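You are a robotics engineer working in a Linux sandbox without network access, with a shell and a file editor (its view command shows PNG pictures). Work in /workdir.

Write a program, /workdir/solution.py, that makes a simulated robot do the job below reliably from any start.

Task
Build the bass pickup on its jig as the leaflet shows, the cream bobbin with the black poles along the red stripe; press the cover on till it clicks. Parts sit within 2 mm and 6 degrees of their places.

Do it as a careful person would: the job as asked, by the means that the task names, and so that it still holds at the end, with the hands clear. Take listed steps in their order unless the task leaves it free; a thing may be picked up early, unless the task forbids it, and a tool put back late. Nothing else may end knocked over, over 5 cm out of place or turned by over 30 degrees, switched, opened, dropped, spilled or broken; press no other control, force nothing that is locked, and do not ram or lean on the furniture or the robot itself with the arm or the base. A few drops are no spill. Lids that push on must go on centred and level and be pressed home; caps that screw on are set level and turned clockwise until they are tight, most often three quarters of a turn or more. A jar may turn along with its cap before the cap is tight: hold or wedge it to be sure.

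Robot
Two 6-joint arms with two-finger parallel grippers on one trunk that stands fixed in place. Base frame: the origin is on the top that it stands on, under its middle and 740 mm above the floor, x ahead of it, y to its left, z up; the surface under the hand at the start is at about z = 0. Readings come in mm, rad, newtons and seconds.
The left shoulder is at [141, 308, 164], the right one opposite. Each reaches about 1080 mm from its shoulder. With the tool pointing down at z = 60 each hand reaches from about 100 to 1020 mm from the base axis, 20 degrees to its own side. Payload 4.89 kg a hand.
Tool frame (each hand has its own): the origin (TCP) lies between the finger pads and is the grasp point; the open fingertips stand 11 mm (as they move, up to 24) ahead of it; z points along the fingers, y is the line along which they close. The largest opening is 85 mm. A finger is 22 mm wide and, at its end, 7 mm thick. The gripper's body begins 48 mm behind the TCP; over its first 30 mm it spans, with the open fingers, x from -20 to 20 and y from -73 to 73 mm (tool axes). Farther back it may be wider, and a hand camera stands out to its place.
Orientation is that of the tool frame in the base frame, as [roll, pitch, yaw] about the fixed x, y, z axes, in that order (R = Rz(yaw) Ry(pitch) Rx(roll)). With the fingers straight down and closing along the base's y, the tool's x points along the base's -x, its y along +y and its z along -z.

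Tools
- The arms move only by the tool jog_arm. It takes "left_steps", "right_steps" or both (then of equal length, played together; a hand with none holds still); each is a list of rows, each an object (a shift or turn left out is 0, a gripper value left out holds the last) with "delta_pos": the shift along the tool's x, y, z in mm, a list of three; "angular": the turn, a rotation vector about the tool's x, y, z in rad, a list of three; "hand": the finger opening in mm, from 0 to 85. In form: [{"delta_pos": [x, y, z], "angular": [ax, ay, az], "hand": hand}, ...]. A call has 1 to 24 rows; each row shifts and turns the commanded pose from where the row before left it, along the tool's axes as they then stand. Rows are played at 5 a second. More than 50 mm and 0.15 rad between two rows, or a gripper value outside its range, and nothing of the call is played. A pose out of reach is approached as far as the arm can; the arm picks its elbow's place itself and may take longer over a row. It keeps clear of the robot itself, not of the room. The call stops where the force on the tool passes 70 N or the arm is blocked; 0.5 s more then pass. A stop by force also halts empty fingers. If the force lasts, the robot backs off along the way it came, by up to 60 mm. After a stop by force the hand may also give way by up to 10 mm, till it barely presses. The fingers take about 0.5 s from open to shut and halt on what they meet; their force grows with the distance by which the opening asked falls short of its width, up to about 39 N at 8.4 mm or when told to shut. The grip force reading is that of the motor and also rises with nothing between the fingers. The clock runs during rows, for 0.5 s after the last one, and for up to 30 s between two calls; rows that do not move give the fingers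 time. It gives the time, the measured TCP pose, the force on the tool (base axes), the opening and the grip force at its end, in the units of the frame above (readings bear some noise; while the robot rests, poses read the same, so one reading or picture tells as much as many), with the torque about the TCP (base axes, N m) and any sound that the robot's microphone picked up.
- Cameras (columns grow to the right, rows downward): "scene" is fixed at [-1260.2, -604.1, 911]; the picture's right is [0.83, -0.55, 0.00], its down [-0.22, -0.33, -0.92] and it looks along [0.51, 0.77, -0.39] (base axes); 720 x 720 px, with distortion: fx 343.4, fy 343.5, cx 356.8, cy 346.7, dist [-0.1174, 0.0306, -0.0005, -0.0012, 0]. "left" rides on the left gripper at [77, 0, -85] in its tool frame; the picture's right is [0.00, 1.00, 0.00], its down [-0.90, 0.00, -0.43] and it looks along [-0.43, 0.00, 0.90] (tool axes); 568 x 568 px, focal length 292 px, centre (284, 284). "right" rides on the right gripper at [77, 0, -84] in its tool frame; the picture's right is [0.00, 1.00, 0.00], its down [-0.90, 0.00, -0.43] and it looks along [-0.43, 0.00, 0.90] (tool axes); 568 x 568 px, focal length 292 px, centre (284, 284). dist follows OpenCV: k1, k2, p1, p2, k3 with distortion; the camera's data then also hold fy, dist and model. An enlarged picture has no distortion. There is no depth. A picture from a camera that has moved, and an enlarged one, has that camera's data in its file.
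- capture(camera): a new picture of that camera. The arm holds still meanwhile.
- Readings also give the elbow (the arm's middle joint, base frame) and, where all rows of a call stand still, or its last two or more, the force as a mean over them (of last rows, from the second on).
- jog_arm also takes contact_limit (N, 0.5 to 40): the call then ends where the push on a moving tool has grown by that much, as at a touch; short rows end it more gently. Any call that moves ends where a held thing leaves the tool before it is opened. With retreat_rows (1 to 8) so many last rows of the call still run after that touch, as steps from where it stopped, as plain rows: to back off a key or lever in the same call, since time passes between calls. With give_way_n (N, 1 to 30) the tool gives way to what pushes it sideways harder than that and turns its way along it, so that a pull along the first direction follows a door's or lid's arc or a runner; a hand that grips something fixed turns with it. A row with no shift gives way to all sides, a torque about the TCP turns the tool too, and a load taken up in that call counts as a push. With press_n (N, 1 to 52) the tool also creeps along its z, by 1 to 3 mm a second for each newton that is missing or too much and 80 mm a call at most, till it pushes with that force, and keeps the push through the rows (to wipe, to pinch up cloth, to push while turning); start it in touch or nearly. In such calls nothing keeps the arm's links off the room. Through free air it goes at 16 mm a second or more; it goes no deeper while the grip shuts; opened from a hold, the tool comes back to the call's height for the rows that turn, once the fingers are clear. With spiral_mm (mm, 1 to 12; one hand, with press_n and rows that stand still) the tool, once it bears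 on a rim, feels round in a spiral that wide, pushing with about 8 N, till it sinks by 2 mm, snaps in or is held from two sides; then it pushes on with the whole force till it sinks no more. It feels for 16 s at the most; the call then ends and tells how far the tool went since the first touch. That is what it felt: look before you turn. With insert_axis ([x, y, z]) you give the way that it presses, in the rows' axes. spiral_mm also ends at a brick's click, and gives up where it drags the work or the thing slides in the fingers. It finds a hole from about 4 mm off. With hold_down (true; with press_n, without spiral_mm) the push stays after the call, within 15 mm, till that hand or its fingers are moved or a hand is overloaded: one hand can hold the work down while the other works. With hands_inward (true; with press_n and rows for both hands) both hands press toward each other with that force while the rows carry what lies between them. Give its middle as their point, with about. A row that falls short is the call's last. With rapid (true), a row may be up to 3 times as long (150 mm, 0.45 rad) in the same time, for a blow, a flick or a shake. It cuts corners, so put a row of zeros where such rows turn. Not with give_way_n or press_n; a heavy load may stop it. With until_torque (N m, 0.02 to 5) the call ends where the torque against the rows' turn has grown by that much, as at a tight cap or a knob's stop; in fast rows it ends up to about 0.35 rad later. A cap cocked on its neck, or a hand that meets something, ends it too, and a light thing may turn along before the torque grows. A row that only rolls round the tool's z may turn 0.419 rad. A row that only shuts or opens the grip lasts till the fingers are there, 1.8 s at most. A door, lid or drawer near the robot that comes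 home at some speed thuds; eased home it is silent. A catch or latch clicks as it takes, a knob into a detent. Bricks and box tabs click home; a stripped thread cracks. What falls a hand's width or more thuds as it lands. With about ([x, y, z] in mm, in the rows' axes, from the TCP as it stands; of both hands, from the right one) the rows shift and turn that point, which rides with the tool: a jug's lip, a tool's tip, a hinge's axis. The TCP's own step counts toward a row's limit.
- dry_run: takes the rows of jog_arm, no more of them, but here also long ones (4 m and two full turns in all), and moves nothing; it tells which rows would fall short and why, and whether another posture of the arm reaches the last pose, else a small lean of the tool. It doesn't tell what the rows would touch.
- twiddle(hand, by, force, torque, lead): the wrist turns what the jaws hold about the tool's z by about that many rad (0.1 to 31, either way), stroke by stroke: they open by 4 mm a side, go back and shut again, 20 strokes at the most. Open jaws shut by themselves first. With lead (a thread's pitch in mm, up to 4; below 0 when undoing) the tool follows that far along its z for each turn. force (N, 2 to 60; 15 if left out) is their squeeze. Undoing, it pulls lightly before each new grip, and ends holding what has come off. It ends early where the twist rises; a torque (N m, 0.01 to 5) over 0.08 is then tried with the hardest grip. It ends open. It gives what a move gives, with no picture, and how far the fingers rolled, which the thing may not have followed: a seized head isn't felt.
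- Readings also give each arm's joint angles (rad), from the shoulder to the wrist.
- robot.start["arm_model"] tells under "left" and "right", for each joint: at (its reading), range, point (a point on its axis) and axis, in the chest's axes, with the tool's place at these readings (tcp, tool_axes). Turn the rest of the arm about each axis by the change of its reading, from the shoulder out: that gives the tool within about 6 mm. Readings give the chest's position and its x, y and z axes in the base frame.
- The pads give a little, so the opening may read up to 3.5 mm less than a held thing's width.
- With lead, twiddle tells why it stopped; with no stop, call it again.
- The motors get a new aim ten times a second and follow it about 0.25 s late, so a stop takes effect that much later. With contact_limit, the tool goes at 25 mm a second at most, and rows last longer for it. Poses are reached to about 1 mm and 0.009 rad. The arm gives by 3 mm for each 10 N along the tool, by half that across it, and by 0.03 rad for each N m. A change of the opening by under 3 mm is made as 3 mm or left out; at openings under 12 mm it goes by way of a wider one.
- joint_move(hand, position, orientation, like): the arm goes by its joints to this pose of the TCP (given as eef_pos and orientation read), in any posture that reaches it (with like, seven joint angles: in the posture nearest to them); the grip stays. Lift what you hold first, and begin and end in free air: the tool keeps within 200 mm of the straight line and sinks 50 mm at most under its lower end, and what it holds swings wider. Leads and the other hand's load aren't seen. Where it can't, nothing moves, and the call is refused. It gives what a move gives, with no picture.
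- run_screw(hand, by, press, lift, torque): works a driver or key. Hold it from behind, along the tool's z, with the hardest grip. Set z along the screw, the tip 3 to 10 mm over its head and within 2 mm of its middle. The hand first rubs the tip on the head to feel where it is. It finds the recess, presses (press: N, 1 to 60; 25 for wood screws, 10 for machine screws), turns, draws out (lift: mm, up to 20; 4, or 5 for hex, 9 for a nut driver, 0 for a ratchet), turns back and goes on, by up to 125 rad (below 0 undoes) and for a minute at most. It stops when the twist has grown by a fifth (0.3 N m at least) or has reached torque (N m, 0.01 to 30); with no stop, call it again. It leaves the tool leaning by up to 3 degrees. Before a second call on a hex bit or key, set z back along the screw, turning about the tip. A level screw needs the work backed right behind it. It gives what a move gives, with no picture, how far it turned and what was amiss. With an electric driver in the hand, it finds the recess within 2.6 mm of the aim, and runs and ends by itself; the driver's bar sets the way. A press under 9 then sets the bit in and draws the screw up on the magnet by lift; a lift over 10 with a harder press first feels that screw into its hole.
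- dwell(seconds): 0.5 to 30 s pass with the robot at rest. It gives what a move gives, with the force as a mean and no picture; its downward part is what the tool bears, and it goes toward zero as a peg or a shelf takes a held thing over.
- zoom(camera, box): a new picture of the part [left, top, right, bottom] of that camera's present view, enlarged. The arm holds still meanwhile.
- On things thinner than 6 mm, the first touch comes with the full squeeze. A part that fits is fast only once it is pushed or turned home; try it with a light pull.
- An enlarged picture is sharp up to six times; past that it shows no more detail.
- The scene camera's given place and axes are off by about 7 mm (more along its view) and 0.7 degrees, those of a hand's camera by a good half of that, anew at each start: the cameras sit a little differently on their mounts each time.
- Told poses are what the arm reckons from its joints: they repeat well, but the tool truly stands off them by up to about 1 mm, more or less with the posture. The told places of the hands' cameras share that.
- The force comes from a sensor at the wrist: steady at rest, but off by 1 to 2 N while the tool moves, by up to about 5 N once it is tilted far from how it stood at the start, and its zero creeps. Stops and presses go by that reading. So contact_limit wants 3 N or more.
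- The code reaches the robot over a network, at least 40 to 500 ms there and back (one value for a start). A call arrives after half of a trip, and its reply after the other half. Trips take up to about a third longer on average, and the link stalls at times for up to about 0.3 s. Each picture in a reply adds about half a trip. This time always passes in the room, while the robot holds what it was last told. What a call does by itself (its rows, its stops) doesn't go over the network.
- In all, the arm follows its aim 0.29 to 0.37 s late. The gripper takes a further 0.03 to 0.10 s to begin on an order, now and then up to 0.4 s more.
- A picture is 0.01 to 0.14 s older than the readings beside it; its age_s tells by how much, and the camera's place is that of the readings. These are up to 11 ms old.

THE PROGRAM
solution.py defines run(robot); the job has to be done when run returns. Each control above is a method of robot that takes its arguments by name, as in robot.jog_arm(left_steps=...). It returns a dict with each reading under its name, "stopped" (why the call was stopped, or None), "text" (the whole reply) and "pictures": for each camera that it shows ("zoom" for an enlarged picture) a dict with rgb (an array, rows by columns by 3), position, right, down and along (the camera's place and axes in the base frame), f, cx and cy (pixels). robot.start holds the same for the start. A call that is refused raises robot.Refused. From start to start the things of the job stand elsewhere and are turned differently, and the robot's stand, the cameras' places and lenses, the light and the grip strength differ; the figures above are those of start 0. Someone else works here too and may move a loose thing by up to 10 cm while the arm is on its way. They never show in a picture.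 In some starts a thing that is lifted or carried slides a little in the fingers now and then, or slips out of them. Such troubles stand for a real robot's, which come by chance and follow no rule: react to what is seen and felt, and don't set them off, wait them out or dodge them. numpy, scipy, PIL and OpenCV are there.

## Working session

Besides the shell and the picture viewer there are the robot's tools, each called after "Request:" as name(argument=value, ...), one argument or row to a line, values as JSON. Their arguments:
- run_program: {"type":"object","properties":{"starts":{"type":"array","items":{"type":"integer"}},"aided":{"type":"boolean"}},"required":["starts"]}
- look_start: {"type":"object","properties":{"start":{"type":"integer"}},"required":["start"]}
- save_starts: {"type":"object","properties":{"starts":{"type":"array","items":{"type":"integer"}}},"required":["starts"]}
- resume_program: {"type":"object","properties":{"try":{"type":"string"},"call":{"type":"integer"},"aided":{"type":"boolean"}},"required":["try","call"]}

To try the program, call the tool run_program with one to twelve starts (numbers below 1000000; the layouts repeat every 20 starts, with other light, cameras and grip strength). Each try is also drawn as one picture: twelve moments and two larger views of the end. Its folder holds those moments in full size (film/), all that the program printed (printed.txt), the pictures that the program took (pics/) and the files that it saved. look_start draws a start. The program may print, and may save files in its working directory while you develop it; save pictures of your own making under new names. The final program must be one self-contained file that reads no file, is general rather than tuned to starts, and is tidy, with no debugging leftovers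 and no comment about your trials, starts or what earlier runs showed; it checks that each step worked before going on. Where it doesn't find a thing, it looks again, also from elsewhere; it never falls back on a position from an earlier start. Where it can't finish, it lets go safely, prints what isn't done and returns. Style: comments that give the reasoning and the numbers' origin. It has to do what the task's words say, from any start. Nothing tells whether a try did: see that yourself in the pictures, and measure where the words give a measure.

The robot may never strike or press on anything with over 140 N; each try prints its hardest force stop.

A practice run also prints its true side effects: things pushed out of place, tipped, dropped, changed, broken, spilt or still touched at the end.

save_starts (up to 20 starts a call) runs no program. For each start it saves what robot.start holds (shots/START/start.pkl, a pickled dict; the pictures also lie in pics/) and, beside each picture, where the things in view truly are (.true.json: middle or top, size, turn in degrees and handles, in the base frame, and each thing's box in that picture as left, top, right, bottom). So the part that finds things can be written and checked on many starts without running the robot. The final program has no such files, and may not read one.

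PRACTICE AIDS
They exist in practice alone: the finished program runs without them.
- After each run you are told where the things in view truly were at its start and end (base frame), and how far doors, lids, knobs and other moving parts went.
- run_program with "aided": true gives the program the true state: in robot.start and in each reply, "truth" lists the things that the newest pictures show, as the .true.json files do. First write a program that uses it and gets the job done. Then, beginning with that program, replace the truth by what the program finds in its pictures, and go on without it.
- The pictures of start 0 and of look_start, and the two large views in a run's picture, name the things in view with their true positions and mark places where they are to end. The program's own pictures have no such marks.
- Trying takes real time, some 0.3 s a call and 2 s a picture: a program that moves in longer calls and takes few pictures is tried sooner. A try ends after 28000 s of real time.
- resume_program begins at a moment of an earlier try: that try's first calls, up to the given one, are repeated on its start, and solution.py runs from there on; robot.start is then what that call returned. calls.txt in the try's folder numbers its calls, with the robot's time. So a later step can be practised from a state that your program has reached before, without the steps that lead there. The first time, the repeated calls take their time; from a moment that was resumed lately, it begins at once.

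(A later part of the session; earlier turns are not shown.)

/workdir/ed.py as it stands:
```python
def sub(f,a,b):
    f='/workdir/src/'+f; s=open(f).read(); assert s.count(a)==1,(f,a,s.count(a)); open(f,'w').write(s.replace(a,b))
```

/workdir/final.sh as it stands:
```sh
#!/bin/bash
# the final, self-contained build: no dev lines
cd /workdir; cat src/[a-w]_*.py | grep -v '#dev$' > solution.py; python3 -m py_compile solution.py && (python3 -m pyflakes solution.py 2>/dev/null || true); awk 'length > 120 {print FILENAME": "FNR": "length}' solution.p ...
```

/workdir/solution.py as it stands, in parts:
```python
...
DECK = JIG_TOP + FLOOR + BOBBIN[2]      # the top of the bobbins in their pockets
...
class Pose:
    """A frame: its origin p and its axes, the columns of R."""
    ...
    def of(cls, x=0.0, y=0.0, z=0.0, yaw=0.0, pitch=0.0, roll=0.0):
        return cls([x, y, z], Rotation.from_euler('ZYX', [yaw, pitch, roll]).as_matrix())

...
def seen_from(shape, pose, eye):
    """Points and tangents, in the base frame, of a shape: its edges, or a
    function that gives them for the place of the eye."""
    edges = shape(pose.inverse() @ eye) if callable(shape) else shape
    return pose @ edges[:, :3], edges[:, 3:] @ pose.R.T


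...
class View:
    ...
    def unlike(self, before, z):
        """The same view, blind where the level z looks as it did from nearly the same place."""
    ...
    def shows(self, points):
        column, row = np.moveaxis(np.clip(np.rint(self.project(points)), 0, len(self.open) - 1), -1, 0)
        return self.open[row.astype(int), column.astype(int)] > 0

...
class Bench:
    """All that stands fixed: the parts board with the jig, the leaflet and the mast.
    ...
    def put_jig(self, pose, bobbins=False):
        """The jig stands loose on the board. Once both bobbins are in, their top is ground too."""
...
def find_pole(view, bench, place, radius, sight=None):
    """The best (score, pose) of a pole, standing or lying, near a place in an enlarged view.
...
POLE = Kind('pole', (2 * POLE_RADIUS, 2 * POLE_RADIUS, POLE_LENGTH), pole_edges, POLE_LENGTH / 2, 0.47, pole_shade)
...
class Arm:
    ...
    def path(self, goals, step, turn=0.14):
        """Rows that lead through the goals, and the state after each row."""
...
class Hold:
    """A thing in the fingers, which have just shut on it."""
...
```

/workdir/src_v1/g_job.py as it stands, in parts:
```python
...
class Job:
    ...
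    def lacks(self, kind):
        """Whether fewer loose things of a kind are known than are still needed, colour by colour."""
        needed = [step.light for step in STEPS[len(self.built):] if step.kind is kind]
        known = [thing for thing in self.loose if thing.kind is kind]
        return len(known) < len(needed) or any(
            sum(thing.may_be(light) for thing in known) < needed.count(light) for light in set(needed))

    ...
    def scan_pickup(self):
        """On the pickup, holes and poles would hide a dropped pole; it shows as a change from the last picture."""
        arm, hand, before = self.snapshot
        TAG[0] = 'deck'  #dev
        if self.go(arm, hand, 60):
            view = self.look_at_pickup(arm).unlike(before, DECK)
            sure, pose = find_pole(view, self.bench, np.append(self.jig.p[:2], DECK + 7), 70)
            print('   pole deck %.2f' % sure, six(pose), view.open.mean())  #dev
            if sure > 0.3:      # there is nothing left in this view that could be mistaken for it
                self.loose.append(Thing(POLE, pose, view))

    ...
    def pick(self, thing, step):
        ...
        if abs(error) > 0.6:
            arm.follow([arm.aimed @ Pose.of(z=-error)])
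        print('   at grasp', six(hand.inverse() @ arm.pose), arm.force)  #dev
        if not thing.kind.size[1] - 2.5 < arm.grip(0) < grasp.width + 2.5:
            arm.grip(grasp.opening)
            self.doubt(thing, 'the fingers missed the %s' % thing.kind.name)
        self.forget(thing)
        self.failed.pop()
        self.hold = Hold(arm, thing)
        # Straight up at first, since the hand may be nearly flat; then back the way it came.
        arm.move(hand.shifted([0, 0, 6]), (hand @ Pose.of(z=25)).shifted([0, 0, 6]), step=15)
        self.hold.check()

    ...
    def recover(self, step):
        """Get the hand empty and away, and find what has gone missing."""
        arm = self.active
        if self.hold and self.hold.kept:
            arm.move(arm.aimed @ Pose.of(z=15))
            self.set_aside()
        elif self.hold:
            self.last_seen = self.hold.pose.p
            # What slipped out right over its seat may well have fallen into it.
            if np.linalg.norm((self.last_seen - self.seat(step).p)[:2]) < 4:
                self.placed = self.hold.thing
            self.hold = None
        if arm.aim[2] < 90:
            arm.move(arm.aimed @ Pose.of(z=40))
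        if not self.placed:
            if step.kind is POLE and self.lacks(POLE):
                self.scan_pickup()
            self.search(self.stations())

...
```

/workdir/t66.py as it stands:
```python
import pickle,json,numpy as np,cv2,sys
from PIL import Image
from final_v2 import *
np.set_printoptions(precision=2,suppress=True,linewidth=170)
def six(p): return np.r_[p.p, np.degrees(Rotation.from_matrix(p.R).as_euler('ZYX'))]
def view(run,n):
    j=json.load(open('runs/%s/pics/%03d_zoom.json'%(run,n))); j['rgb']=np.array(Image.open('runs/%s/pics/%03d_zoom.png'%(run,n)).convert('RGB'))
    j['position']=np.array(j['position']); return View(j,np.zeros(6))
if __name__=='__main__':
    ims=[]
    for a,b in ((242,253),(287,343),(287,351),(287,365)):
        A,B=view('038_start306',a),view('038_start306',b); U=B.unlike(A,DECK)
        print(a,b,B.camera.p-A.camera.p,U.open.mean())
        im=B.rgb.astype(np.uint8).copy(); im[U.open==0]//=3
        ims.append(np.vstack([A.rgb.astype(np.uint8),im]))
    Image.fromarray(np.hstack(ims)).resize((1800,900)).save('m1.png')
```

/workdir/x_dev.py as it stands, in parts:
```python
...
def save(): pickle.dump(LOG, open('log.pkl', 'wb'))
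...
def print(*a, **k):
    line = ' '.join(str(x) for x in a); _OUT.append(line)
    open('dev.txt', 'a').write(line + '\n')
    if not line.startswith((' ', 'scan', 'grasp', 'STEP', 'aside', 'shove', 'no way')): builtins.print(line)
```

View /workdir/m1.png

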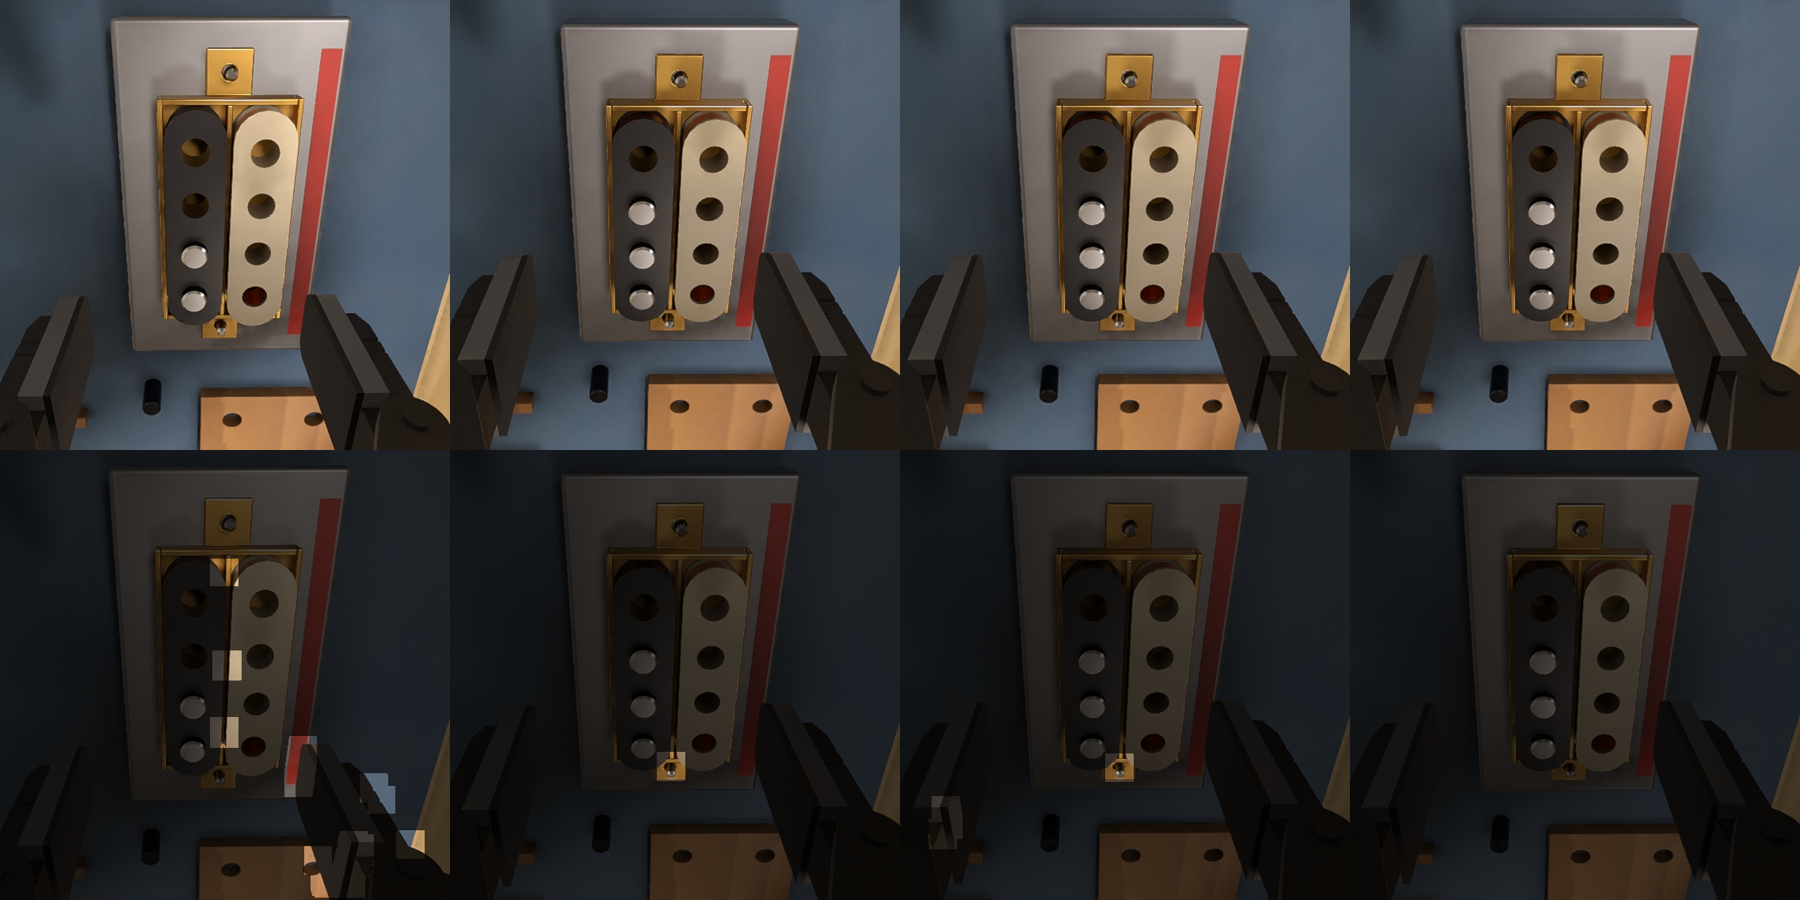

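View /workdir/m2.png

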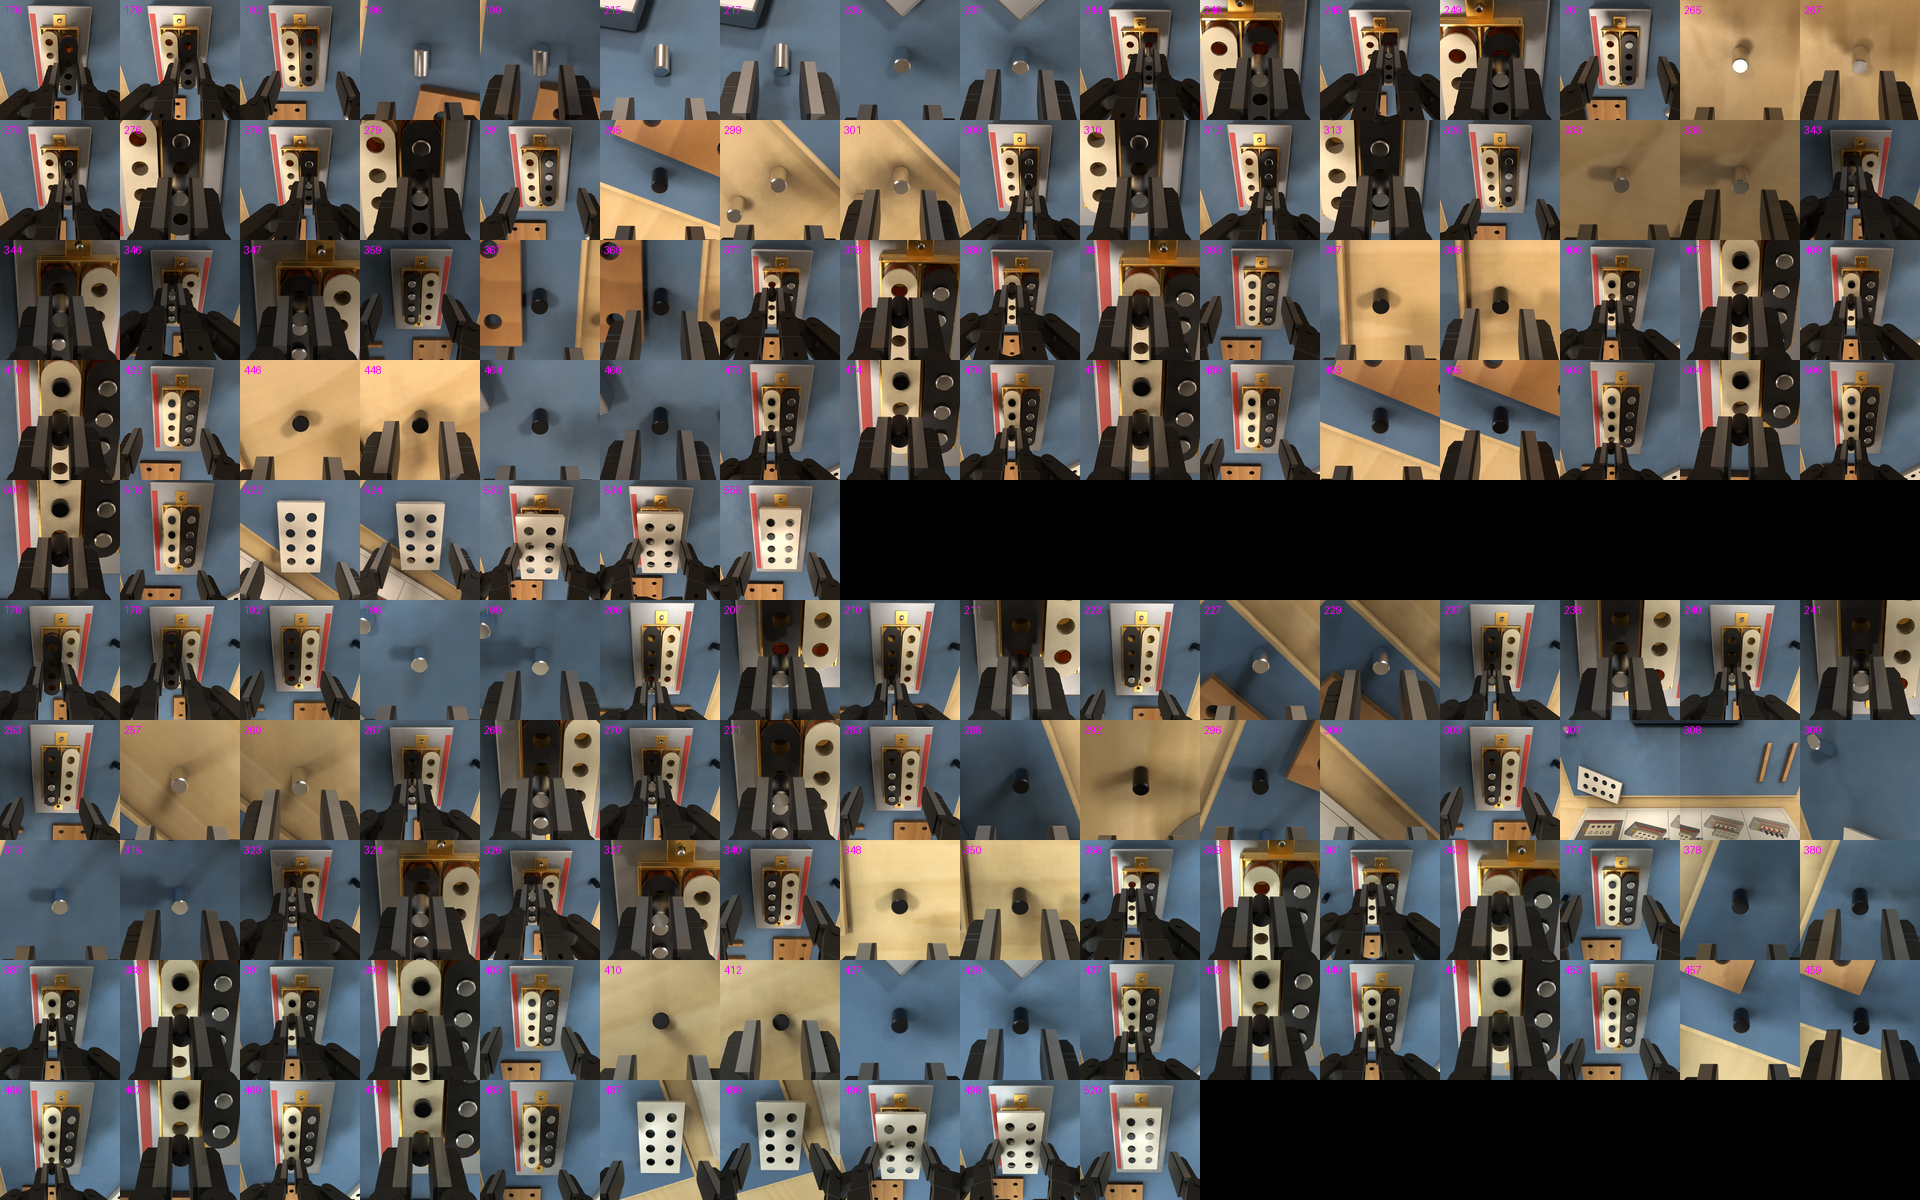

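```bash
cd /workdir && sed -n 448,496p solution.py; sed -n 1182,1200p solution.py; cat > t67.py <<'E'
from t66 import *
import glob,os
bench=Bench(Pose.of(306,-30,29,-np.pi/2)); bench.put_jig(Pose.of(306,-30,29,-np.pi/2),True)
for a,b in ((242,253),(287,343),(287,351),(287,354),(287,361),(287,365)):
    A,B=view('038_start306',a),view('038_start306',b); U=B.unlike(A,DECK)
    s,p=find_pole(U,bench,np.array([306,-30,DECK+7.]),70)
    print(a,b,'%.2f'%s,six(p),'shown %.2f'%U.shows(seen_from(pole_edges,p,U.camera.p)[0]).mean())
E
python3 t67.py; grep -n "snapshot\|setbacks" src/*.py
```

```text
class Bench:
    """All that stands fixed: the parts board with the jig, the leaflet and the mast.
    The figures are those of the board, measured from its jig."""

    BOARD = ((-230, -115), (230, 175))
    LEVELS = (0.0, BOARD_TOP, 17.0, JIG_TOP)    # table, board, holders and rests, jig
    LEAFLET_FOOT = 188.0        # it leans away from there, 265 high over 193

    def __init__(self, jig):
        self.frame = Pose.of(*jig.p[:2], 0, jig.yaw)
        (x0, y0), (x1, y1) = self.BOARD

        def block(low, high):
            return Box(self.frame, low, high)

        self.board = block((x0, y0, -50), (x1, y1, BOARD_TOP))
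        self.table = Box(Pose.of(), (-2000, -2000, -100), (2000, 2000, 0))
        self.rim = block((x0 + 1.5, y0 + 1.5, 0), (x1 - 1.5, y1 - 1.5, BOARD_TOP)).sides()
        self.holders = [block((side * 112.5, -72.5, BOARD_TOP), (side * 192.5, 7.5, 17)) for side in (-1, 1)]
        self.rests = [block((x - 4, 73, BOARD_TOP), (x + 4, 137, 17)) for x in (-179, -131)]
        slope = self.frame @ Pose.of(y=self.LEAFLET_FOOT, roll=math.atan2(265, 193))
        self.leaflet = Box(slope, (-245, 0, -150), (245, 330, 0))
        self.mast = [*round_block(Pose.of(), 58, 0, 45), *round_block(Pose.of(), 42, 0, 95),
                     Box(Pose.of(), (-70, -28, 90), (78, 28, 106)), Box(Pose.of(), (-30, -22, 100), (35, 22, 900))]
        self.put_jig(jig)

    def put_jig(self, pose, bobbins=False):
        """The jig stands loose on the board. Once both bobbins are in, their top is ground too."""
        self.jig = Box(pose, (-JIG[0] / 2, -JIG[1] / 2, BOARD_TOP - JIG_TOP), (JIG[0] / 2, JIG[1] / 2, 0))
        x, y = BOBBIN[0] / 2, ROW + BOBBIN[1] / 2
        self.grounds = [self.table, self.board, self.jig, *self.holders,
                        *[Box(pose, (-x, -y, 0), (x, y, DECK - JIG_TOP))] * bobbins]
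        self.fixtures = [self.jig, *self.holders, *self.rests, self.leaflet, *self.mast]
        # What of them has edges like a pole's: all but the bare tops, on which one may have been dropped.
        x, y = STRIPE[0] / 2, STRIPE[1] / 2
        self.clutter = [*self.rests, self.leaflet, *self.mast, *self.jig.sides(),
                        Box(pose, (-x, STRIPE_Y - y, 0), (x, STRIPE_Y + y, 0)),
                        *round_block(pose @ Pose.of(-PIN_X), PIN_RADIUS, 0, PIN_HEIGHT),
                        *round_block(pose @ Pose.of(PIN_X), PIN_RADIUS, 0, PIN_HEIGHT)]
        for holder in self.holders:
            self.clutter += holder.sides() + [Box(holder.pose, (x - 5, y - 5, 3), (x + 5, y + 5, 4))
                                              for x in (-22, 22) for y in (-22, 22)]

    def ground(self, point):
        """The height that something at this place would rest on."""
        return max(box.top for box in self.grounds if box.distance(np.array([*point[:2], box.top - 1])) < 0)


# ---------------------------------------------------------- finding things

class Job:
    def __init__(self, robot):
        self.arms = [Arm(robot, 'left'), Arm(robot, 'right')]
        self.active = None      # one arm works at a time, while the other is parked
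        self.hold = None
        self.placed = None      # a part that was let go in its seat, and is not checked yet
        self.jig = None
        self.bench = None
        self.loose = []         # the things that lie about, as last seen
        self.built = []         # those that are in the pickup, one for each step done
        self.snapshot = None    # (arm, pose, view) of the pickup after the last step
        self.last_seen = None   # where a thing was before it went missing
        self.vacant = []        # places where a thing was expected and was not
        self.failed = []        # (arm, pose) of the grasps that came to nothing

    # ---- moving about

    def park(self, arm):
242 253 0.44 [257.8   29.86  13.75 -94.25  90.   170.17] shown 0.94
287 343 0.46 [303.87   3.28  53.5   -0.     0.     0.  ] shown 0.75
287 351 0.45 [302.66   3.03  53.5    0.    -0.     0.  ] shown 0.55
287 354 0.42 [304.05   3.53  53.5   -0.     0.     0.  ] shown 0.70
287 361 0.33 [292.46 -73.99  49.75  84.9   90.    84.71] shown 0.07
287 365 0.00 [ 208.08 -100.72   17.5     0.      0.      0.  ] shown 0.00
src/g_job.py:19:        self.snapshot = None    # (arm, pose, view) of the pickup after the last step
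src/g_job.py:194:        arm, hand, before = self.snapshot
src/g_job.py:582:            self.snapshot = arm, arm.aimed, view
src/g_job.py:639:        setbacks = 0
src/g_job.py:644:                if setbacks:
src/g_job.py:647:                setbacks = 0
src/g_job.py:650:                setbacks += 1
src/g_job.py:651:                if setbacks > 8:
```

```bash
cd /workdir && python3 - <<'E'
from ed import sub
sub('g_job.py',"""            if sure > 0.3:      # there is nothing left in this view that could be mistaken for it
""","""            if sure > 0.5:      # a glint on the brass changes too, and scores up to about 0.45
""")
sub('g_job.py',"""        self.last_seen = None   # where a thing was before it went missing
""","""        self.carried = False    # whether something was carried since then, and so may have been dropped on it
        self.last_seen = None   # where a thing was before it went missing
""")
sub('g_job.py',"""        self.hold = Hold(arm, thing)
""","""        self.hold, self.carried = Hold(arm, thing), True
""")
sub('g_job.py',"""            self.snapshot = arm, arm.aimed, view
""","""            self.snapshot, self.carried = (arm, arm.aimed, view), False
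""")
sub('g_job.py',"""            if step.kind is POLE and self.lacks(POLE):
""","""            if step.kind is POLE and self.carried and self.lacks(POLE):
""")
sub('g_job.py',"""                if setbacks > 8:
""","""                if setbacks > 12:   # four of them may go on a closer look at the poles of the other colour
""")
E
./final.sh && python3 lint.py; diff final_v2.py solution.py; grep -n "Hold(" solution.py
```

```text
1818 solution.py
unused def run
undefined set()
1193a1194
>         self.carried = False    # whether something was carried since then, and so may have been dropped on it
1369c1370
<             if sure > 0.3:      # there is nothing left in this view that could be mistaken for it
---
>             if sure > 0.5:      # a glint on the brass changes too, and scores up to about 0.45
1532c1533
<         self.hold = Hold(arm, thing)
---
>         self.hold, self.carried = Hold(arm, thing), True
1730c1731
<             self.snapshot = arm, arm.aimed, view
---
>             self.snapshot, self.carried = (arm, arm.aimed, view), False
1781c1782
<             if step.kind is POLE and self.lacks(POLE):
---
>             if step.kind is POLE and self.carried and self.lacks(POLE):
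1798c1799
<                 if setbacks > 8:
---
>                 if setbacks > 12:   # four of them may go on a closer look at the poles of the other colour
1533:        self.hold, self.carried = Hold(arm, thing), True
```

Request:
run_program(
  starts=[412,413,414,415,416,417,418,419,402,406,403,410],
)

```text
start 412: the program ran to its end; ended at 684 s after 522 calls; force stops 0; side effects: none; picture: runs/039_start412/film.png
truly, at the start (base frame, mm): brass baseplate middle [360.0, 125.0, 22.0], turned -90.0 degrees; cream wound bobbin middle [340.0, -30.0, 16.0], turned -93.0 degrees; black pole piece middle [404.0, 212.0, 5.0], turned 179.0 degrees; black wound bobbin middle [405.0, -78.0, 16.0], turned 101.0 degrees; silver pole piece middle [373.0, -324.0, 9.0], turned -132.0 degrees; pickup cover middle [394.0, -246.0, 12.0], turned -170.0 degrees; leaflet middle [555.0, -30.0, 133.0], turned -90.0 degrees; drum tension gauge middle [810.0, 160.0, 112.0], turned -90.0 degrees; drum key middle [779.0, 299.0, 66.0], turned -70.0 degrees; board wiper middle [800.0, -100.0, 75.0], turned -10.0 degrees; blue parts board middle [285.0, -30.0, 9.0], turned -90.0 degrees
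truly, at the end (base frame, mm): brass baseplate middle [256.0, -29.0, 34.0], turned -90.0 degrees; cream wound bobbin middle [244.0, -29.0, 39.0], turned -90.0 degrees; black pole piece middle [244.0, -39.0, 41.0], turned -29.0 degrees; black pole piece middle [243.0, -58.0, 41.0], turned 124.0 degrees; black pole piece middle [244.0, 0.0, 41.0], turned 100.0 degrees; black pole piece middle [244.0, -20.0, 41.0], turned -43.0 degrees; black wound bobbin middle [267.0, -29.0, 39.0], turned -90.0 degrees; silver pole piece middle [267.0, -20.0, 41.0], turned 76.0 degrees; silver pole piece middle [267.0, -1.0, 41.0], turned 34.0 degrees; silver pole piece middle [267.0, -39.0, 41.0], turned 170.0 degrees; silver pole piece middle [267.0, -58.0, 41.0], turned -38.0 degrees; pickup cover middle [256.0, -29.0, 43.0], turned -91.0 degrees
The pickup is built.

start 413: the program ran to its end; ended at 732 s after 456 calls; force stops 0; side effects: none; picture: runs/039_start413/film.png
truly, at the start (base frame, mm): brass baseplate middle [310.0, 125.0, 22.0], turned -90.0 degrees; cream wound bobbin middle [317.0, -85.0, 16.0], turned -53.0 degrees; black wound bobbin middle [373.0, -246.0, 16.0], turned -78.0 degrees; pickup cover middle [310.0, -185.0, 14.0], turned -94.0 degrees; drum tension gauge middle [760.0, 160.0, 112.0], turned -90.0 degrees; leaflet middle [513.0, -35.0, 133.0], turned -91.0 degrees; drum key middle [729.0, 299.0, 66.0], turned -70.0 degrees; board wiper middle [750.0, -100.0, 75.0], turned -10.0 degrees
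truly, at the end (base frame, mm): brass baseplate middle [205.0, -30.0, 34.0], turned -90.0 degrees; cream wound bobbin middle [194.0, -30.0, 39.0], turned -90.0 degrees; black pole piece middle [194.0, -40.0, 41.0], turned -59.0 degrees; black pole piece middle [194.0, -21.0, 41.0], turned -57.0 degrees; black pole piece middle [194.0, -2.0, 41.0], turned 98.0 degrees; black pole piece middle [194.0, -59.0, 41.0], turned 12.0 degrees; black wound bobbin middle [217.0, -30.0, 39.0], turned -90.0 degrees; silver pole piece middle [217.0, -59.0, 41.0], turned -151.0 degrees; silver pole piece middle [217.0, -40.0, 41.0], turned -30.0 degrees; silver pole piece middle [218.0, -21.0, 41.0], turned 57.0 degrees; silver pole piece middle [217.0, -2.0, 41.0], turned 53.0 degrees; pickup cover middle [205.0, -30.0, 43.0], turned -90.0 degrees
The pickup is built.

start 414: the program ran to its end; ended at 714 s after 476 calls; force stops 0; side effects: none; picture: runs/039_start414/film.png
truly, at the start (base frame, mm): brass baseplate middle [410.0, 125.0, 22.0], turned -90.0 degrees; cream wound bobbin middle [477.0, 48.0, 16.0], turned 89.0 degrees; black pole piece middle [454.0, 251.0, 9.0], turned 106.0 degrees; black wound bobbin middle [431.0, -29.0, 16.0], turned -87.0 degrees; silver pole piece middle [452.0, -324.0, 9.0], turned -52.0 degrees; pickup cover middle [434.0, -189.0, 14.0], turned 145.0 degrees; leaflet middle [608.0, -55.0, 133.0], turned -89.0 degrees; drum key middle [829.0, 299.0, 66.0], turned -70.0 degrees; board wiper middle [850.0, -100.0, 75.0], turned -10.0 degrees; drum tension gauge middle [860.0, 160.0, 112.0], turned -90.0 degrees; blue parts board middle [335.0, -30.0, 9.0], turned -90.0 degrees; pickup jig middle [305.0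, -30.0, 23.0], turned -90.0 degrees; glockenspiel middle [890.0, 600.0, 80.0], turned -90.0 degrees
truly, at the end (base frame, mm): brass baseplate middle [305.0, -30.0, 34.0], turned -90.0 degrees; cream wound bobbin middle [293.0, -30.0, 39.0], turned -90.0 degrees; black pole piece middle [293.0, -39.0, 41.0], turned 57.0 degrees; black pole piece middle [293.0, -1.0, 41.0], turned -123.0 degrees; black pole piece middle [293.0, -20.0, 41.0], turned 76.0 degrees; black pole piece middle [293.0, -58.0, 41.0], turned 14.0 degrees; black wound bobbin middle [317.0, -30.0, 39.0], turned -90.0 degrees; silver pole piece middle [317.0, -2.0, 41.0], turned -80.0 degrees; silver pole piece middle [317.0, -40.0, 41.0], turned 43.0 degrees; silver pole piece middle [317.0, -21.0, 41.0], turned 53.0 degrees; silver pole piece middle [317.0, -59.0, 41.0], turned 36.0 degrees; pickup cover middle [305.0, -30.0, 43.0], turned 90.0 degrees
stopped in row 14 (right hand): the held thing left the tool; the commanded pose is now the measured one; trying again
The pickup is built.

start 415: the program ran to its end; ended at 739 s after 508 calls; force stops 0; side effects: none; picture: runs/039_start415/film.png
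truly, at the start (base frame, mm): brass baseplate middle [410.0, 225.0, 22.0], turned -90.0 degrees; cream wound bobbin middle [401.0, 19.0, 16.0], turned 175.0 degrees; black pole piece middle [297.0, 321.0, 9.0], turned 13.0 degrees; black wound bobbin middle [473.0, 36.0, 16.0], turned -87.0 degrees; silver pole piece middle [349.0, -214.0, 9.0], turned 5.0 degrees; silver pole piece middle [352.0, -181.0, 9.0], turned 98.0 degrees; pickup cover middle [444.0, -71.0, 14.0], turned -139.0 degrees; leaflet middle [608.0, 61.0, 133.0], turned -91.0 degrees; board wiper middle [850.0, 0.0, 75.0], turned -10.0 degrees; drum key middle [829.0, 399.0, 66.0], turned -70.0 degrees; blue parts board middle [335.0, 70.0, 9.0], turned -90.0 degrees; pickup jig middle [305.0, 70.0, 23.0], turned -90.0 degrees; drum tension gauge middle [860.0, 260.0, 112.0], turned -90.0 degrees
truly, at the end (base frame, mm): brass baseplate middle [306.0, 69.0, 34.0], turned -90.0 degrees; cream wound bobbin middle [294.0, 69.0, 39.0], turned -90.0 degrees; black pole piece middle [294.0, 41.0, 41.0], turned 127.0 degrees; black pole piece middle [294.0, 98.0, 41.0], turned -53.0 degrees; black pole piece middle [294.0, 60.0, 41.0], turned 136.0 degrees; black pole piece middle [294.0, 79.0, 41.0], turned -79.0 degrees; black wound bobbin middle [318.0, 69.0, 39.0], turned -90.0 degrees; silver pole piece middle [318.0, 79.0, 41.0], turned 55.0 degrees; silver pole piece middle [318.0, 41.0, 41.0], turned 79.0 degrees; silver pole piece middle [318.0, 98.0, 41.0], turned -33.0 degrees; silver pole piece middle [318.0, 60.0, 41.0], turned 54.0 degrees; pickup cover middle [306.0, 69.0, 43.0], turned 90.0 degrees
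this pole has the other colour; trying again
The pickup is built.

start 416: the program ran to its end; ended at 775 s after 474 calls; force stops 0; side effects: none; picture: runs/039_start416/film.png
truly, at the start (base frame, mm): brass baseplate middle [360.0, 175.0, 22.0], turned -90.0 degrees; cream wound bobbin middle [340.0, 20.0, 16.0], turned -93.0 degrees; black wound bobbin middle [388.0, -74.0, 16.0], turned 133.0 degrees; pickup cover middle [371.0, -176.0, 14.0], turned -89.0 degrees; drum key middle [779.0, 349.0, 66.0], turned -70.0 degrees; drum tension gauge middle [810.0, 210.0, 112.0], turned -90.0 degrees; leaflet middle [561.0, 33.0, 133.0], turned -89.0 degrees; board wiper middle [800.0, -50.0, 75.0], turned -10.0 degrees
truly, at the end (base frame, mm): brass baseplate middle [256.0, 20.0, 34.0], turned -90.0 degrees; cream wound bobbin middle [244.0, 20.0, 39.0], turned -90.0 degrees; black pole piece middle [244.0, 11.0, 41.0], turned 124.0 degrees; black pole piece middle [244.0, 30.0, 41.0], turned 159.0 degrees; black pole piece middle [244.0, -8.0, 41.0], turned 148.0 degrees; black pole piece middle [244.0, 49.0, 41.0], turned 99.0 degrees; black wound bobbin middle [267.0, 20.0, 39.0], turned -90.0 degrees; silver pole piece middle [267.0, 49.0, 41.0], turned 3.0 degrees; silver pole piece middle [267.0, -8.0, 41.0], turned -11.0 degrees; silver pole piece middle [267.0, 11.0, 41.0], turned 109.0 degrees; silver pole piece middle [267.0, 30.0, 41.0], turned -164.0 degrees; pickup cover middle [256.0, 20.0, 43.0], turned -90.0 degrees
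The pickup is built.

start 417: the program ran to its end; ended at 885 s after 554 calls; force stops 0; side effects: none; picture: runs/039_start417/film.png
truly, at the start (base frame, mm): brass baseplate middle [360.0, 175.0, 22.0], turned -90.0 degrees; cream wound bobbin middle [340.0, 20.0, 16.0], turned -93.0 degrees; black wound bobbin middle [406.0, 31.0, 16.0], turned 48.0 degrees; pickup cover middle [370.0, -95.0, 14.0], turned -120.0 degrees; leaflet middle [563.0, 20.0, 133.0], turned -92.0 degrees; board wiper middle [800.0, -50.0, 75.0], turned -10.0 degrees; drum key middle [779.0, 349.0, 66.0], turned -70.0 degrees; drum tension gauge middle [810.0, 210.0, 112.0], turned -90.0 degrees; blue parts board middle [285.0, 20.0, 9.0], turned -90.0 degrees; pickup jig middle [255.0, 20.0, 23.0], turned -90.0 degrees
truly, at the end (base frame, mm): brass baseplate middle [255.0, 19.0, 34.0], turned -90.0 degrees; cream wound bobbin middle [244.0, 19.0, 39.0], turned -90.0 degrees; black pole piece middle [244.0, 29.0, 41.0], turned 102.0 degrees; black pole piece middle [244.0, -9.0, 41.0], turned -78.0 degrees; black pole piece middle [244.0, 10.0, 41.0], turned -99.0 degrees; black pole piece middle [243.0, 48.0, 41.0], turned 147.0 degrees; black wound bobbin middle [267.0, 19.0, 39.0], turned -90.0 degrees; silver pole piece middle [267.0, 29.0, 41.0], turned 168.0 degrees; silver pole piece middle [267.0, -9.0, 41.0], turned 147.0 degrees; silver pole piece middle [267.0, 48.0, 41.0], turned 27.0 degrees; silver pole piece middle [267.0, 10.0, 41.0], turned -99.0 degrees; pickup cover middle [255.0, 19.0, 43.0], turned -89.0 degrees
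stopped in row 6 (right hand): the held thing left the tool; the commanded pose is now the measured one; trying again
The pickup is built.

start 418: the program ran to its end; ended at 727 s after 447 calls; force stops 0; side effects: none; picture: runs/039_start418/film.png
truly, at the start (base frame, mm): brass baseplate middle [360.0, 175.0, 22.0], turned -90.0 degrees; cream wound bobbin middle [340.0, 20.0, 16.0], turned -93.0 degrees; black pole piece middle [406.0, 282.0, 9.0], turned 29.0 degrees; black wound bobbin middle [428.0, 36.0, 16.0], turned -93.0 degrees; pickup cover middle [404.0, -134.0, 14.0], turned -113.0 degrees; drum tension gauge middle [810.0, 210.0, 112.0], turned -90.0 degrees; drum key middle [779.0, 349.0, 66.0], turned -70.0 degrees; leaflet middle [555.0, 20.0, 133.0], turned -90.0 degrees; board wiper middle [800.0, -50.0, 75.0], turned -10.0 degrees
truly, at the end (base frame, mm): brass baseplate middle [255.0, 20.0, 34.0], turned -90.0 degrees; cream wound bobbin middle [244.0, 21.0, 39.0], turned -90.0 degrees; black pole piece middle [244.0, 30.0, 41.0], turned -77.0 degrees; black pole piece middle [244.0, 11.0, 41.0], turned 22.0 degrees; black pole piece middle [244.0, 49.0, 41.0], turned 146.0 degrees; black pole piece middle [244.0, -8.0, 41.0], turned -57.0 degrees; black wound bobbin middle [267.0, 21.0, 39.0], turned -90.0 degrees; silver pole piece middle [267.0, 11.0, 41.0], turned -173.0 degrees; silver pole piece middle [268.0, 49.0, 41.0], turned -59.0 degrees; silver pole piece middle [268.0, -8.0, 41.0], turned -168.0 degrees; silver pole piece middle [267.0, 30.0, 41.0], turned -13.0 degrees; pickup cover middle [255.0, 20.0, 43.0], turned -90.0 degrees
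The pickup is built.

start 419: the program ran to its end; ended at 741 s after 532 calls; force stops 0; side effects: none; picture: runs/039_start419/film.png
truly, at the start (base frame, mm): brass baseplate middle [410.0, 175.0, 22.0], turned -90.0 degrees; cream wound bobbin middle [394.0, 58.0, 16.0], turned 76.0 degrees; black pole piece middle [356.0, 161.0, 18.0], turned -36.0 degrees; black wound bobbin middle [443.0, -42.0, 16.0], turned 48.0 degrees; silver pole piece middle [358.0, -70.0, 18.0], turned 85.0 degrees; pickup cover middle [374.0, -187.0, 14.0], turned 104.0 degrees; drum key middle [829.0, 349.0, 66.0], turned -70.0 degrees; drum tension gauge middle [860.0, 210.0, 112.0], turned -90.0 degrees; leaflet middle [603.0, 11.0, 133.0], turned -89.0 degrees; glockenspiel middle [890.0, 650.0, 80.0], turned -90.0 degrees; board wiper middle [850.0, -50.0, 75.0], turned -10.0 degrees; blue parts board middle [335.0, 20.0, 9.0], turned -90.0 degrees; pickup jig middle [305.0, 20.0, 23.0], turned -90.0 degrees
truly, at the end (base frame, mm): brass baseplate middle [306.0, 19.0, 34.0], turned -90.0 degrees; cream wound bobbin middle [294.0, 19.0, 39.0], turned -90.0 degrees; black pole piece middle [294.0, 29.0, 41.0], turned 11.0 degrees; black pole piece middle [294.0, 48.0, 41.0], turned -101.0 degrees; black pole piece middle [294.0, 9.0, 41.0], turned -40.0 degrees; black pole piece middle [294.0, -10.0, 41.0], turned -164.0 degrees; black wound bobbin middle [317.0, 19.0, 39.0], turned -90.0 degrees; silver pole piece middle [317.0, 48.0, 41.0], turned 32.0 degrees; silver pole piece middle [317.0, 10.0, 41.0], turned -103.0 degrees; silver pole piece middle [318.0, -9.0, 41.0], turned 33.0 degrees; silver pole piece middle [317.0, 29.0,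 41.0], turned 172.0 degrees; pickup cover middle [306.0, 19.0, 43.0], turned 90.0 degrees
stopped in row 6 (right hand): the held thing left the tool; the commanded pose is now the measured one; trying again
stopped in row 5 (right hand): the held thing left the tool; the commanded pose is now the measured one; trying again
The pickup is built.

start 402: the program ran to its end; ended at 654 s after 530 calls; force stops 0; side effects: none; picture: runs/039_start402/film.png
truly, at the start (base frame, mm): brass baseplate middle [360.0, 175.0, 22.0], turned -90.0 degrees; cream wound bobbin middle [340.0, 20.0, 16.0], turned -93.0 degrees; black wound bobbin middle [390.0, 20.0, 16.0], turned -87.0 degrees; pickup cover middle [347.0, -174.0, 14.0], turned -18.0 degrees; leaflet middle [550.0, 24.0, 133.0], turned -90.0 degrees; drum key middle [779.0, 349.0, 66.0], turned -70.0 degrees; board wiper middle [800.0, -50.0, 75.0], turned -10.0 degrees; drum tension gauge middle [810.0, 210.0, 112.0], turned -90.0 degrees; glockenspiel middle [840.0, 650.0, 80.0], turned -90.0 degrees; blue parts board middle [285.0, 20.0, 9.0], turned -90.0 degrees
truly, at the end (base frame, mm): brass baseplate middle [255.0, 21.0, 34.0], turned -90.0 degrees; cream wound bobbin middle [244.0, 21.0, 39.0], turned -90.0 degrees; black pole piece middle [244.0, 30.0, 41.0], turned -80.0 degrees; black pole piece middle [244.0, 11.0, 41.0], turned 114.0 degrees; black pole piece middle [244.0, -8.0, 41.0], turned -41.0 degrees; black pole piece middle [244.0, 49.0, 41.0], turned 169.0 degrees; black wound bobbin middle [267.0, 21.0, 39.0], turned -90.0 degrees; silver pole piece middle [268.0, -8.0, 41.0], turned -8.0 degrees; silver pole piece middle [268.0, 49.0, 41.0],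 turned -103.0 degrees; silver pole piece middle [267.0, 31.0, 41.0], turned 79.0 degrees; silver pole piece middle [267.0, 11.0, 41.0], turned 156.0 degrees; pickup cover middle [255.0, 21.0, 43.0], turned -90.0 degrees
the bobbin is no longer where it was; trying again
there is no room to take the bobbin; trying again
there is no room to take the bobbin; trying again
The pickup is built.

start 406: the program ran to its end; ended at 722 s after 465 calls; force stops 0; side effects: none; picture: runs/039_start406/film.png
truly, at the start (base frame, mm): brass baseplate middle [410.0, 125.0, 22.0], turned -90.0 degrees; cream wound bobbin middle [390.0, -30.0, 16.0], turned -93.0 degrees; black pole piece middle [185.0, 242.0, 9.0], turned 9.0 degrees; black pole piece middle [338.0, 80.0, 18.0], turned 40.0 degrees; black wound bobbin middle [467.0, -79.0, 16.0], turned 71.0 degrees; silver pole piece middle [443.0, -295.0, 9.0], turned -53.0 degrees; pickup cover middle [441.0, -177.0, 14.0], turned 24.0 degrees; leaflet middle [610.0, -36.0, 133.0], turned -89.0 degrees; drum tension gauge middle [860.0, 160.0, 112.0], turned -90.0 degrees; drum key middle [829.0, 299.0, 66.0], turned -70.0 degrees; blue parts board middle [335.0, -30.0, 9.0], turned -90.0 degrees; pickup jig middle [305.0, -30.0, 23.0], turned -90.0 degrees
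truly, at the end (base frame, mm): brass baseplate middle [306.0, -31.0, 34.0], turned -90.0 degrees; cream wound bobbin middle [294.0, -31.0, 39.0], turned -90.0 degrees; black pole piece middle [294.0, -60.0, 41.0], turned -57.0 degrees; black pole piece middle [294.0, -3.0, 41.0], turned 82.0 degrees; black pole piece middle [294.0, -41.0, 41.0], turned 98.0 degrees; black pole piece middle [294.0, -21.0, 41.0], turned 79.0 degrees; black wound bobbin middle [318.0, -31.0, 39.0], turned -90.0 degrees; silver pole piece middle [317.0, -2.0, 41.0], turned -77.0 degrees; silver pole piece middle [318.0, -40.0, 41.0], turned 40.0 degrees; silver pole piece middle [317.0, -22.0, 41.0], turned 83.0 degrees; silver pole piece middle [318.0, -60.0, 41.0], turned 35.0 degrees; pickup cover middle [306.0, -31.0, 43.0], turned -90.0 degrees
The pickup is built.

start 403: the program ran to its end; ended at 952 s after 591 calls; force stops 0; side effects: none; picture: runs/039_start403/film.png
truly, at the start (base frame, mm): brass baseplate middle [310.0, 225.0, 22.0], turned -90.0 degrees; cream wound bobbin middle [346.0, -27.0, 16.0], turned 21.0 degrees; black wound bobbin middle [373.0, 89.0, 16.0], turned -92.0 degrees; pickup cover middle [287.0, -139.0, 14.0], turned 174.0 degrees; leaflet middle [508.0, 79.0, 133.0], turned -89.0 degrees; drum key middle [729.0, 399.0, 66.0], turned -70.0 degrees; drum tension gauge middle [760.0, 260.0, 112.0], turned -90.0 degrees; blue parts board middle [235.0, 70.0, 9.0], turned -90.0 degrees; pickup jig middle [205.0, 70.0, 23.0], turned -90.0 degrees; glockenspiel middle [790.0, 700.0, 80.0], turned -90.0 degrees
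truly, at the end (base frame, mm): brass baseplate middle [206.0, 69.0, 34.0], turned -90.0 degrees; cream wound bobbin middle [194.0, 69.0, 39.0], turned -90.0 degrees; black pole piece middle [194.0, 40.0, 41.0], turned -92.0 degrees; black pole piece middle [194.0, 98.0, 41.0], turned -11.0 degrees; black pole piece middle [194.0, 78.0, 41.0], turned -11.0 degrees; black pole piece middle [194.0, 59.0, 41.0], turned 145.0 degrees; black wound bobbin middle [217.0, 69.0, 39.0], turned -90.0 degrees; silver pole piece middle [217.0, 59.0, 41.0], turned 103.0 degrees; silver pole piece middle [218.0, 40.0, 41.0], turned -56.0 degrees; silver pole piece middle [217.0, 78.0, 41.0], turned -10.0 degrees; silver pole piece middle [217.0, 97.0, 41.0], turned 145.0 degrees; pickup cover middle [206.0, 69.0, 43.0], turned 90.0 degrees; drum key middle [729.0, 399.0, 66.0], turned -70.0 degrees
The pickup is built.

start 410: the program ran to its end; ended at 881 s after 564 calls; force stops 0; side effects: none; picture: runs/039_start410/film.png
truly, at the start (base frame, mm): brass baseplate middle [360.0, 225.0, 22.0], turned -90.0 degrees; cream wound bobbin middle [340.0, 70.0, 16.0], turned -93.0 degrees; black pole piece middle [300.0, 273.0, 18.0], turned 51.0 degrees; black pole piece middle [187.0, 292.0, 18.0], turned 81.0 degrees; black pole piece middle [285.0, -37.0, 18.0], turned -61.0 degrees; black wound bobbin middle [390.0, 70.0, 16.0], turned -87.0 degrees; silver pole piece middle [191.0, -194.0, 9.0], turned -160.0 degrees; silver pole piece middle [315.0, -27.0, 18.0], turned -107.0 degrees; silver pole piece middle [229.0, -29.0, 18.0], turned -65.0 degrees; pickup cover middle [329.0, -115.0, 14.0], turned -136.0 degrees; leaflet middle [564.0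, 97.0, 133.0], turned -88.0 degrees; pickup jig middle [255.0, 70.0, 23.0], turned -90.0 degrees; blue parts board middle [285.0, 70.0, 9.0], turned -90.0 degrees; label feeder middle [106.0, 740.0, 38.0], turned -90.0 degrees
truly, at the end (base frame, mm): brass baseplate middle [256.0, 69.0, 34.0], turned -90.0 degrees; cream wound bobbin middle [244.0, 69.0, 39.0], turned -90.0 degrees; black pole piece middle [244.0, 78.0, 41.0], turned 147.0 degrees; black pole piece middle [244.0, 59.0, 41.0], turned -34.0 degrees; black pole piece middle [244.0, 40.0, 41.0], turned 33.0 degrees; black pole piece middle [244.0, 97.0, 41.0], turned -101.0 degrees; black wound bobbin middle [268.0, 69.0, 39.0], turned -90.0 degrees; silver pole piece middle [268.0, 59.0, 41.0], turned -96.0 degrees; silver pole piece middle [268.0, 78.0, 41.0], turned -122.0 degrees; silver pole piece middle [268.0, 40.0, 41.0], turned -146.0 degrees; silver pole piece middle [268.0, 97.0, 41.0], turned -105.0 degrees; pickup cover middle [256.0, 69.0, 43.0], turned -90.0 degrees
the pole is not as it looked from afar; trying again
there is no room to take the pole; trying again
there is no room to take the pole; trying again
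The pickup is built.
```

```bash
cd /workdir && cp solution.py final_v3.py && python3 - <<'E'
from PIL import Image, ImageDraw
import glob,os
fs=[]
for r,lo,hi in (('039_start402',115,260),('039_start410',175,640)):
    f=sorted(f for f in glob.glob('runs/%s/pics/*.png'%r) if lo<int(os.path.basename(f)[:3])<hi); fs+=f+[None]*(-len(f)%13)
W=13;S=148
H=(len(fs)+W-1)//W
m=Image.new('RGB',(W*S,H*S))
for i,f in enumerate(fs):
    if not f: continue
    im=Image.open(f).convert('RGB').resize((S,S),Image.LANCZOS)
    ImageDraw.Draw(im).text((4,4),os.path.basename(f)[:3],fill=(255,0,255))
    m.paste(im,((i%W)*S,(i//W)*S))
m.save('m2.png')
E
```

```text
(no output)
```

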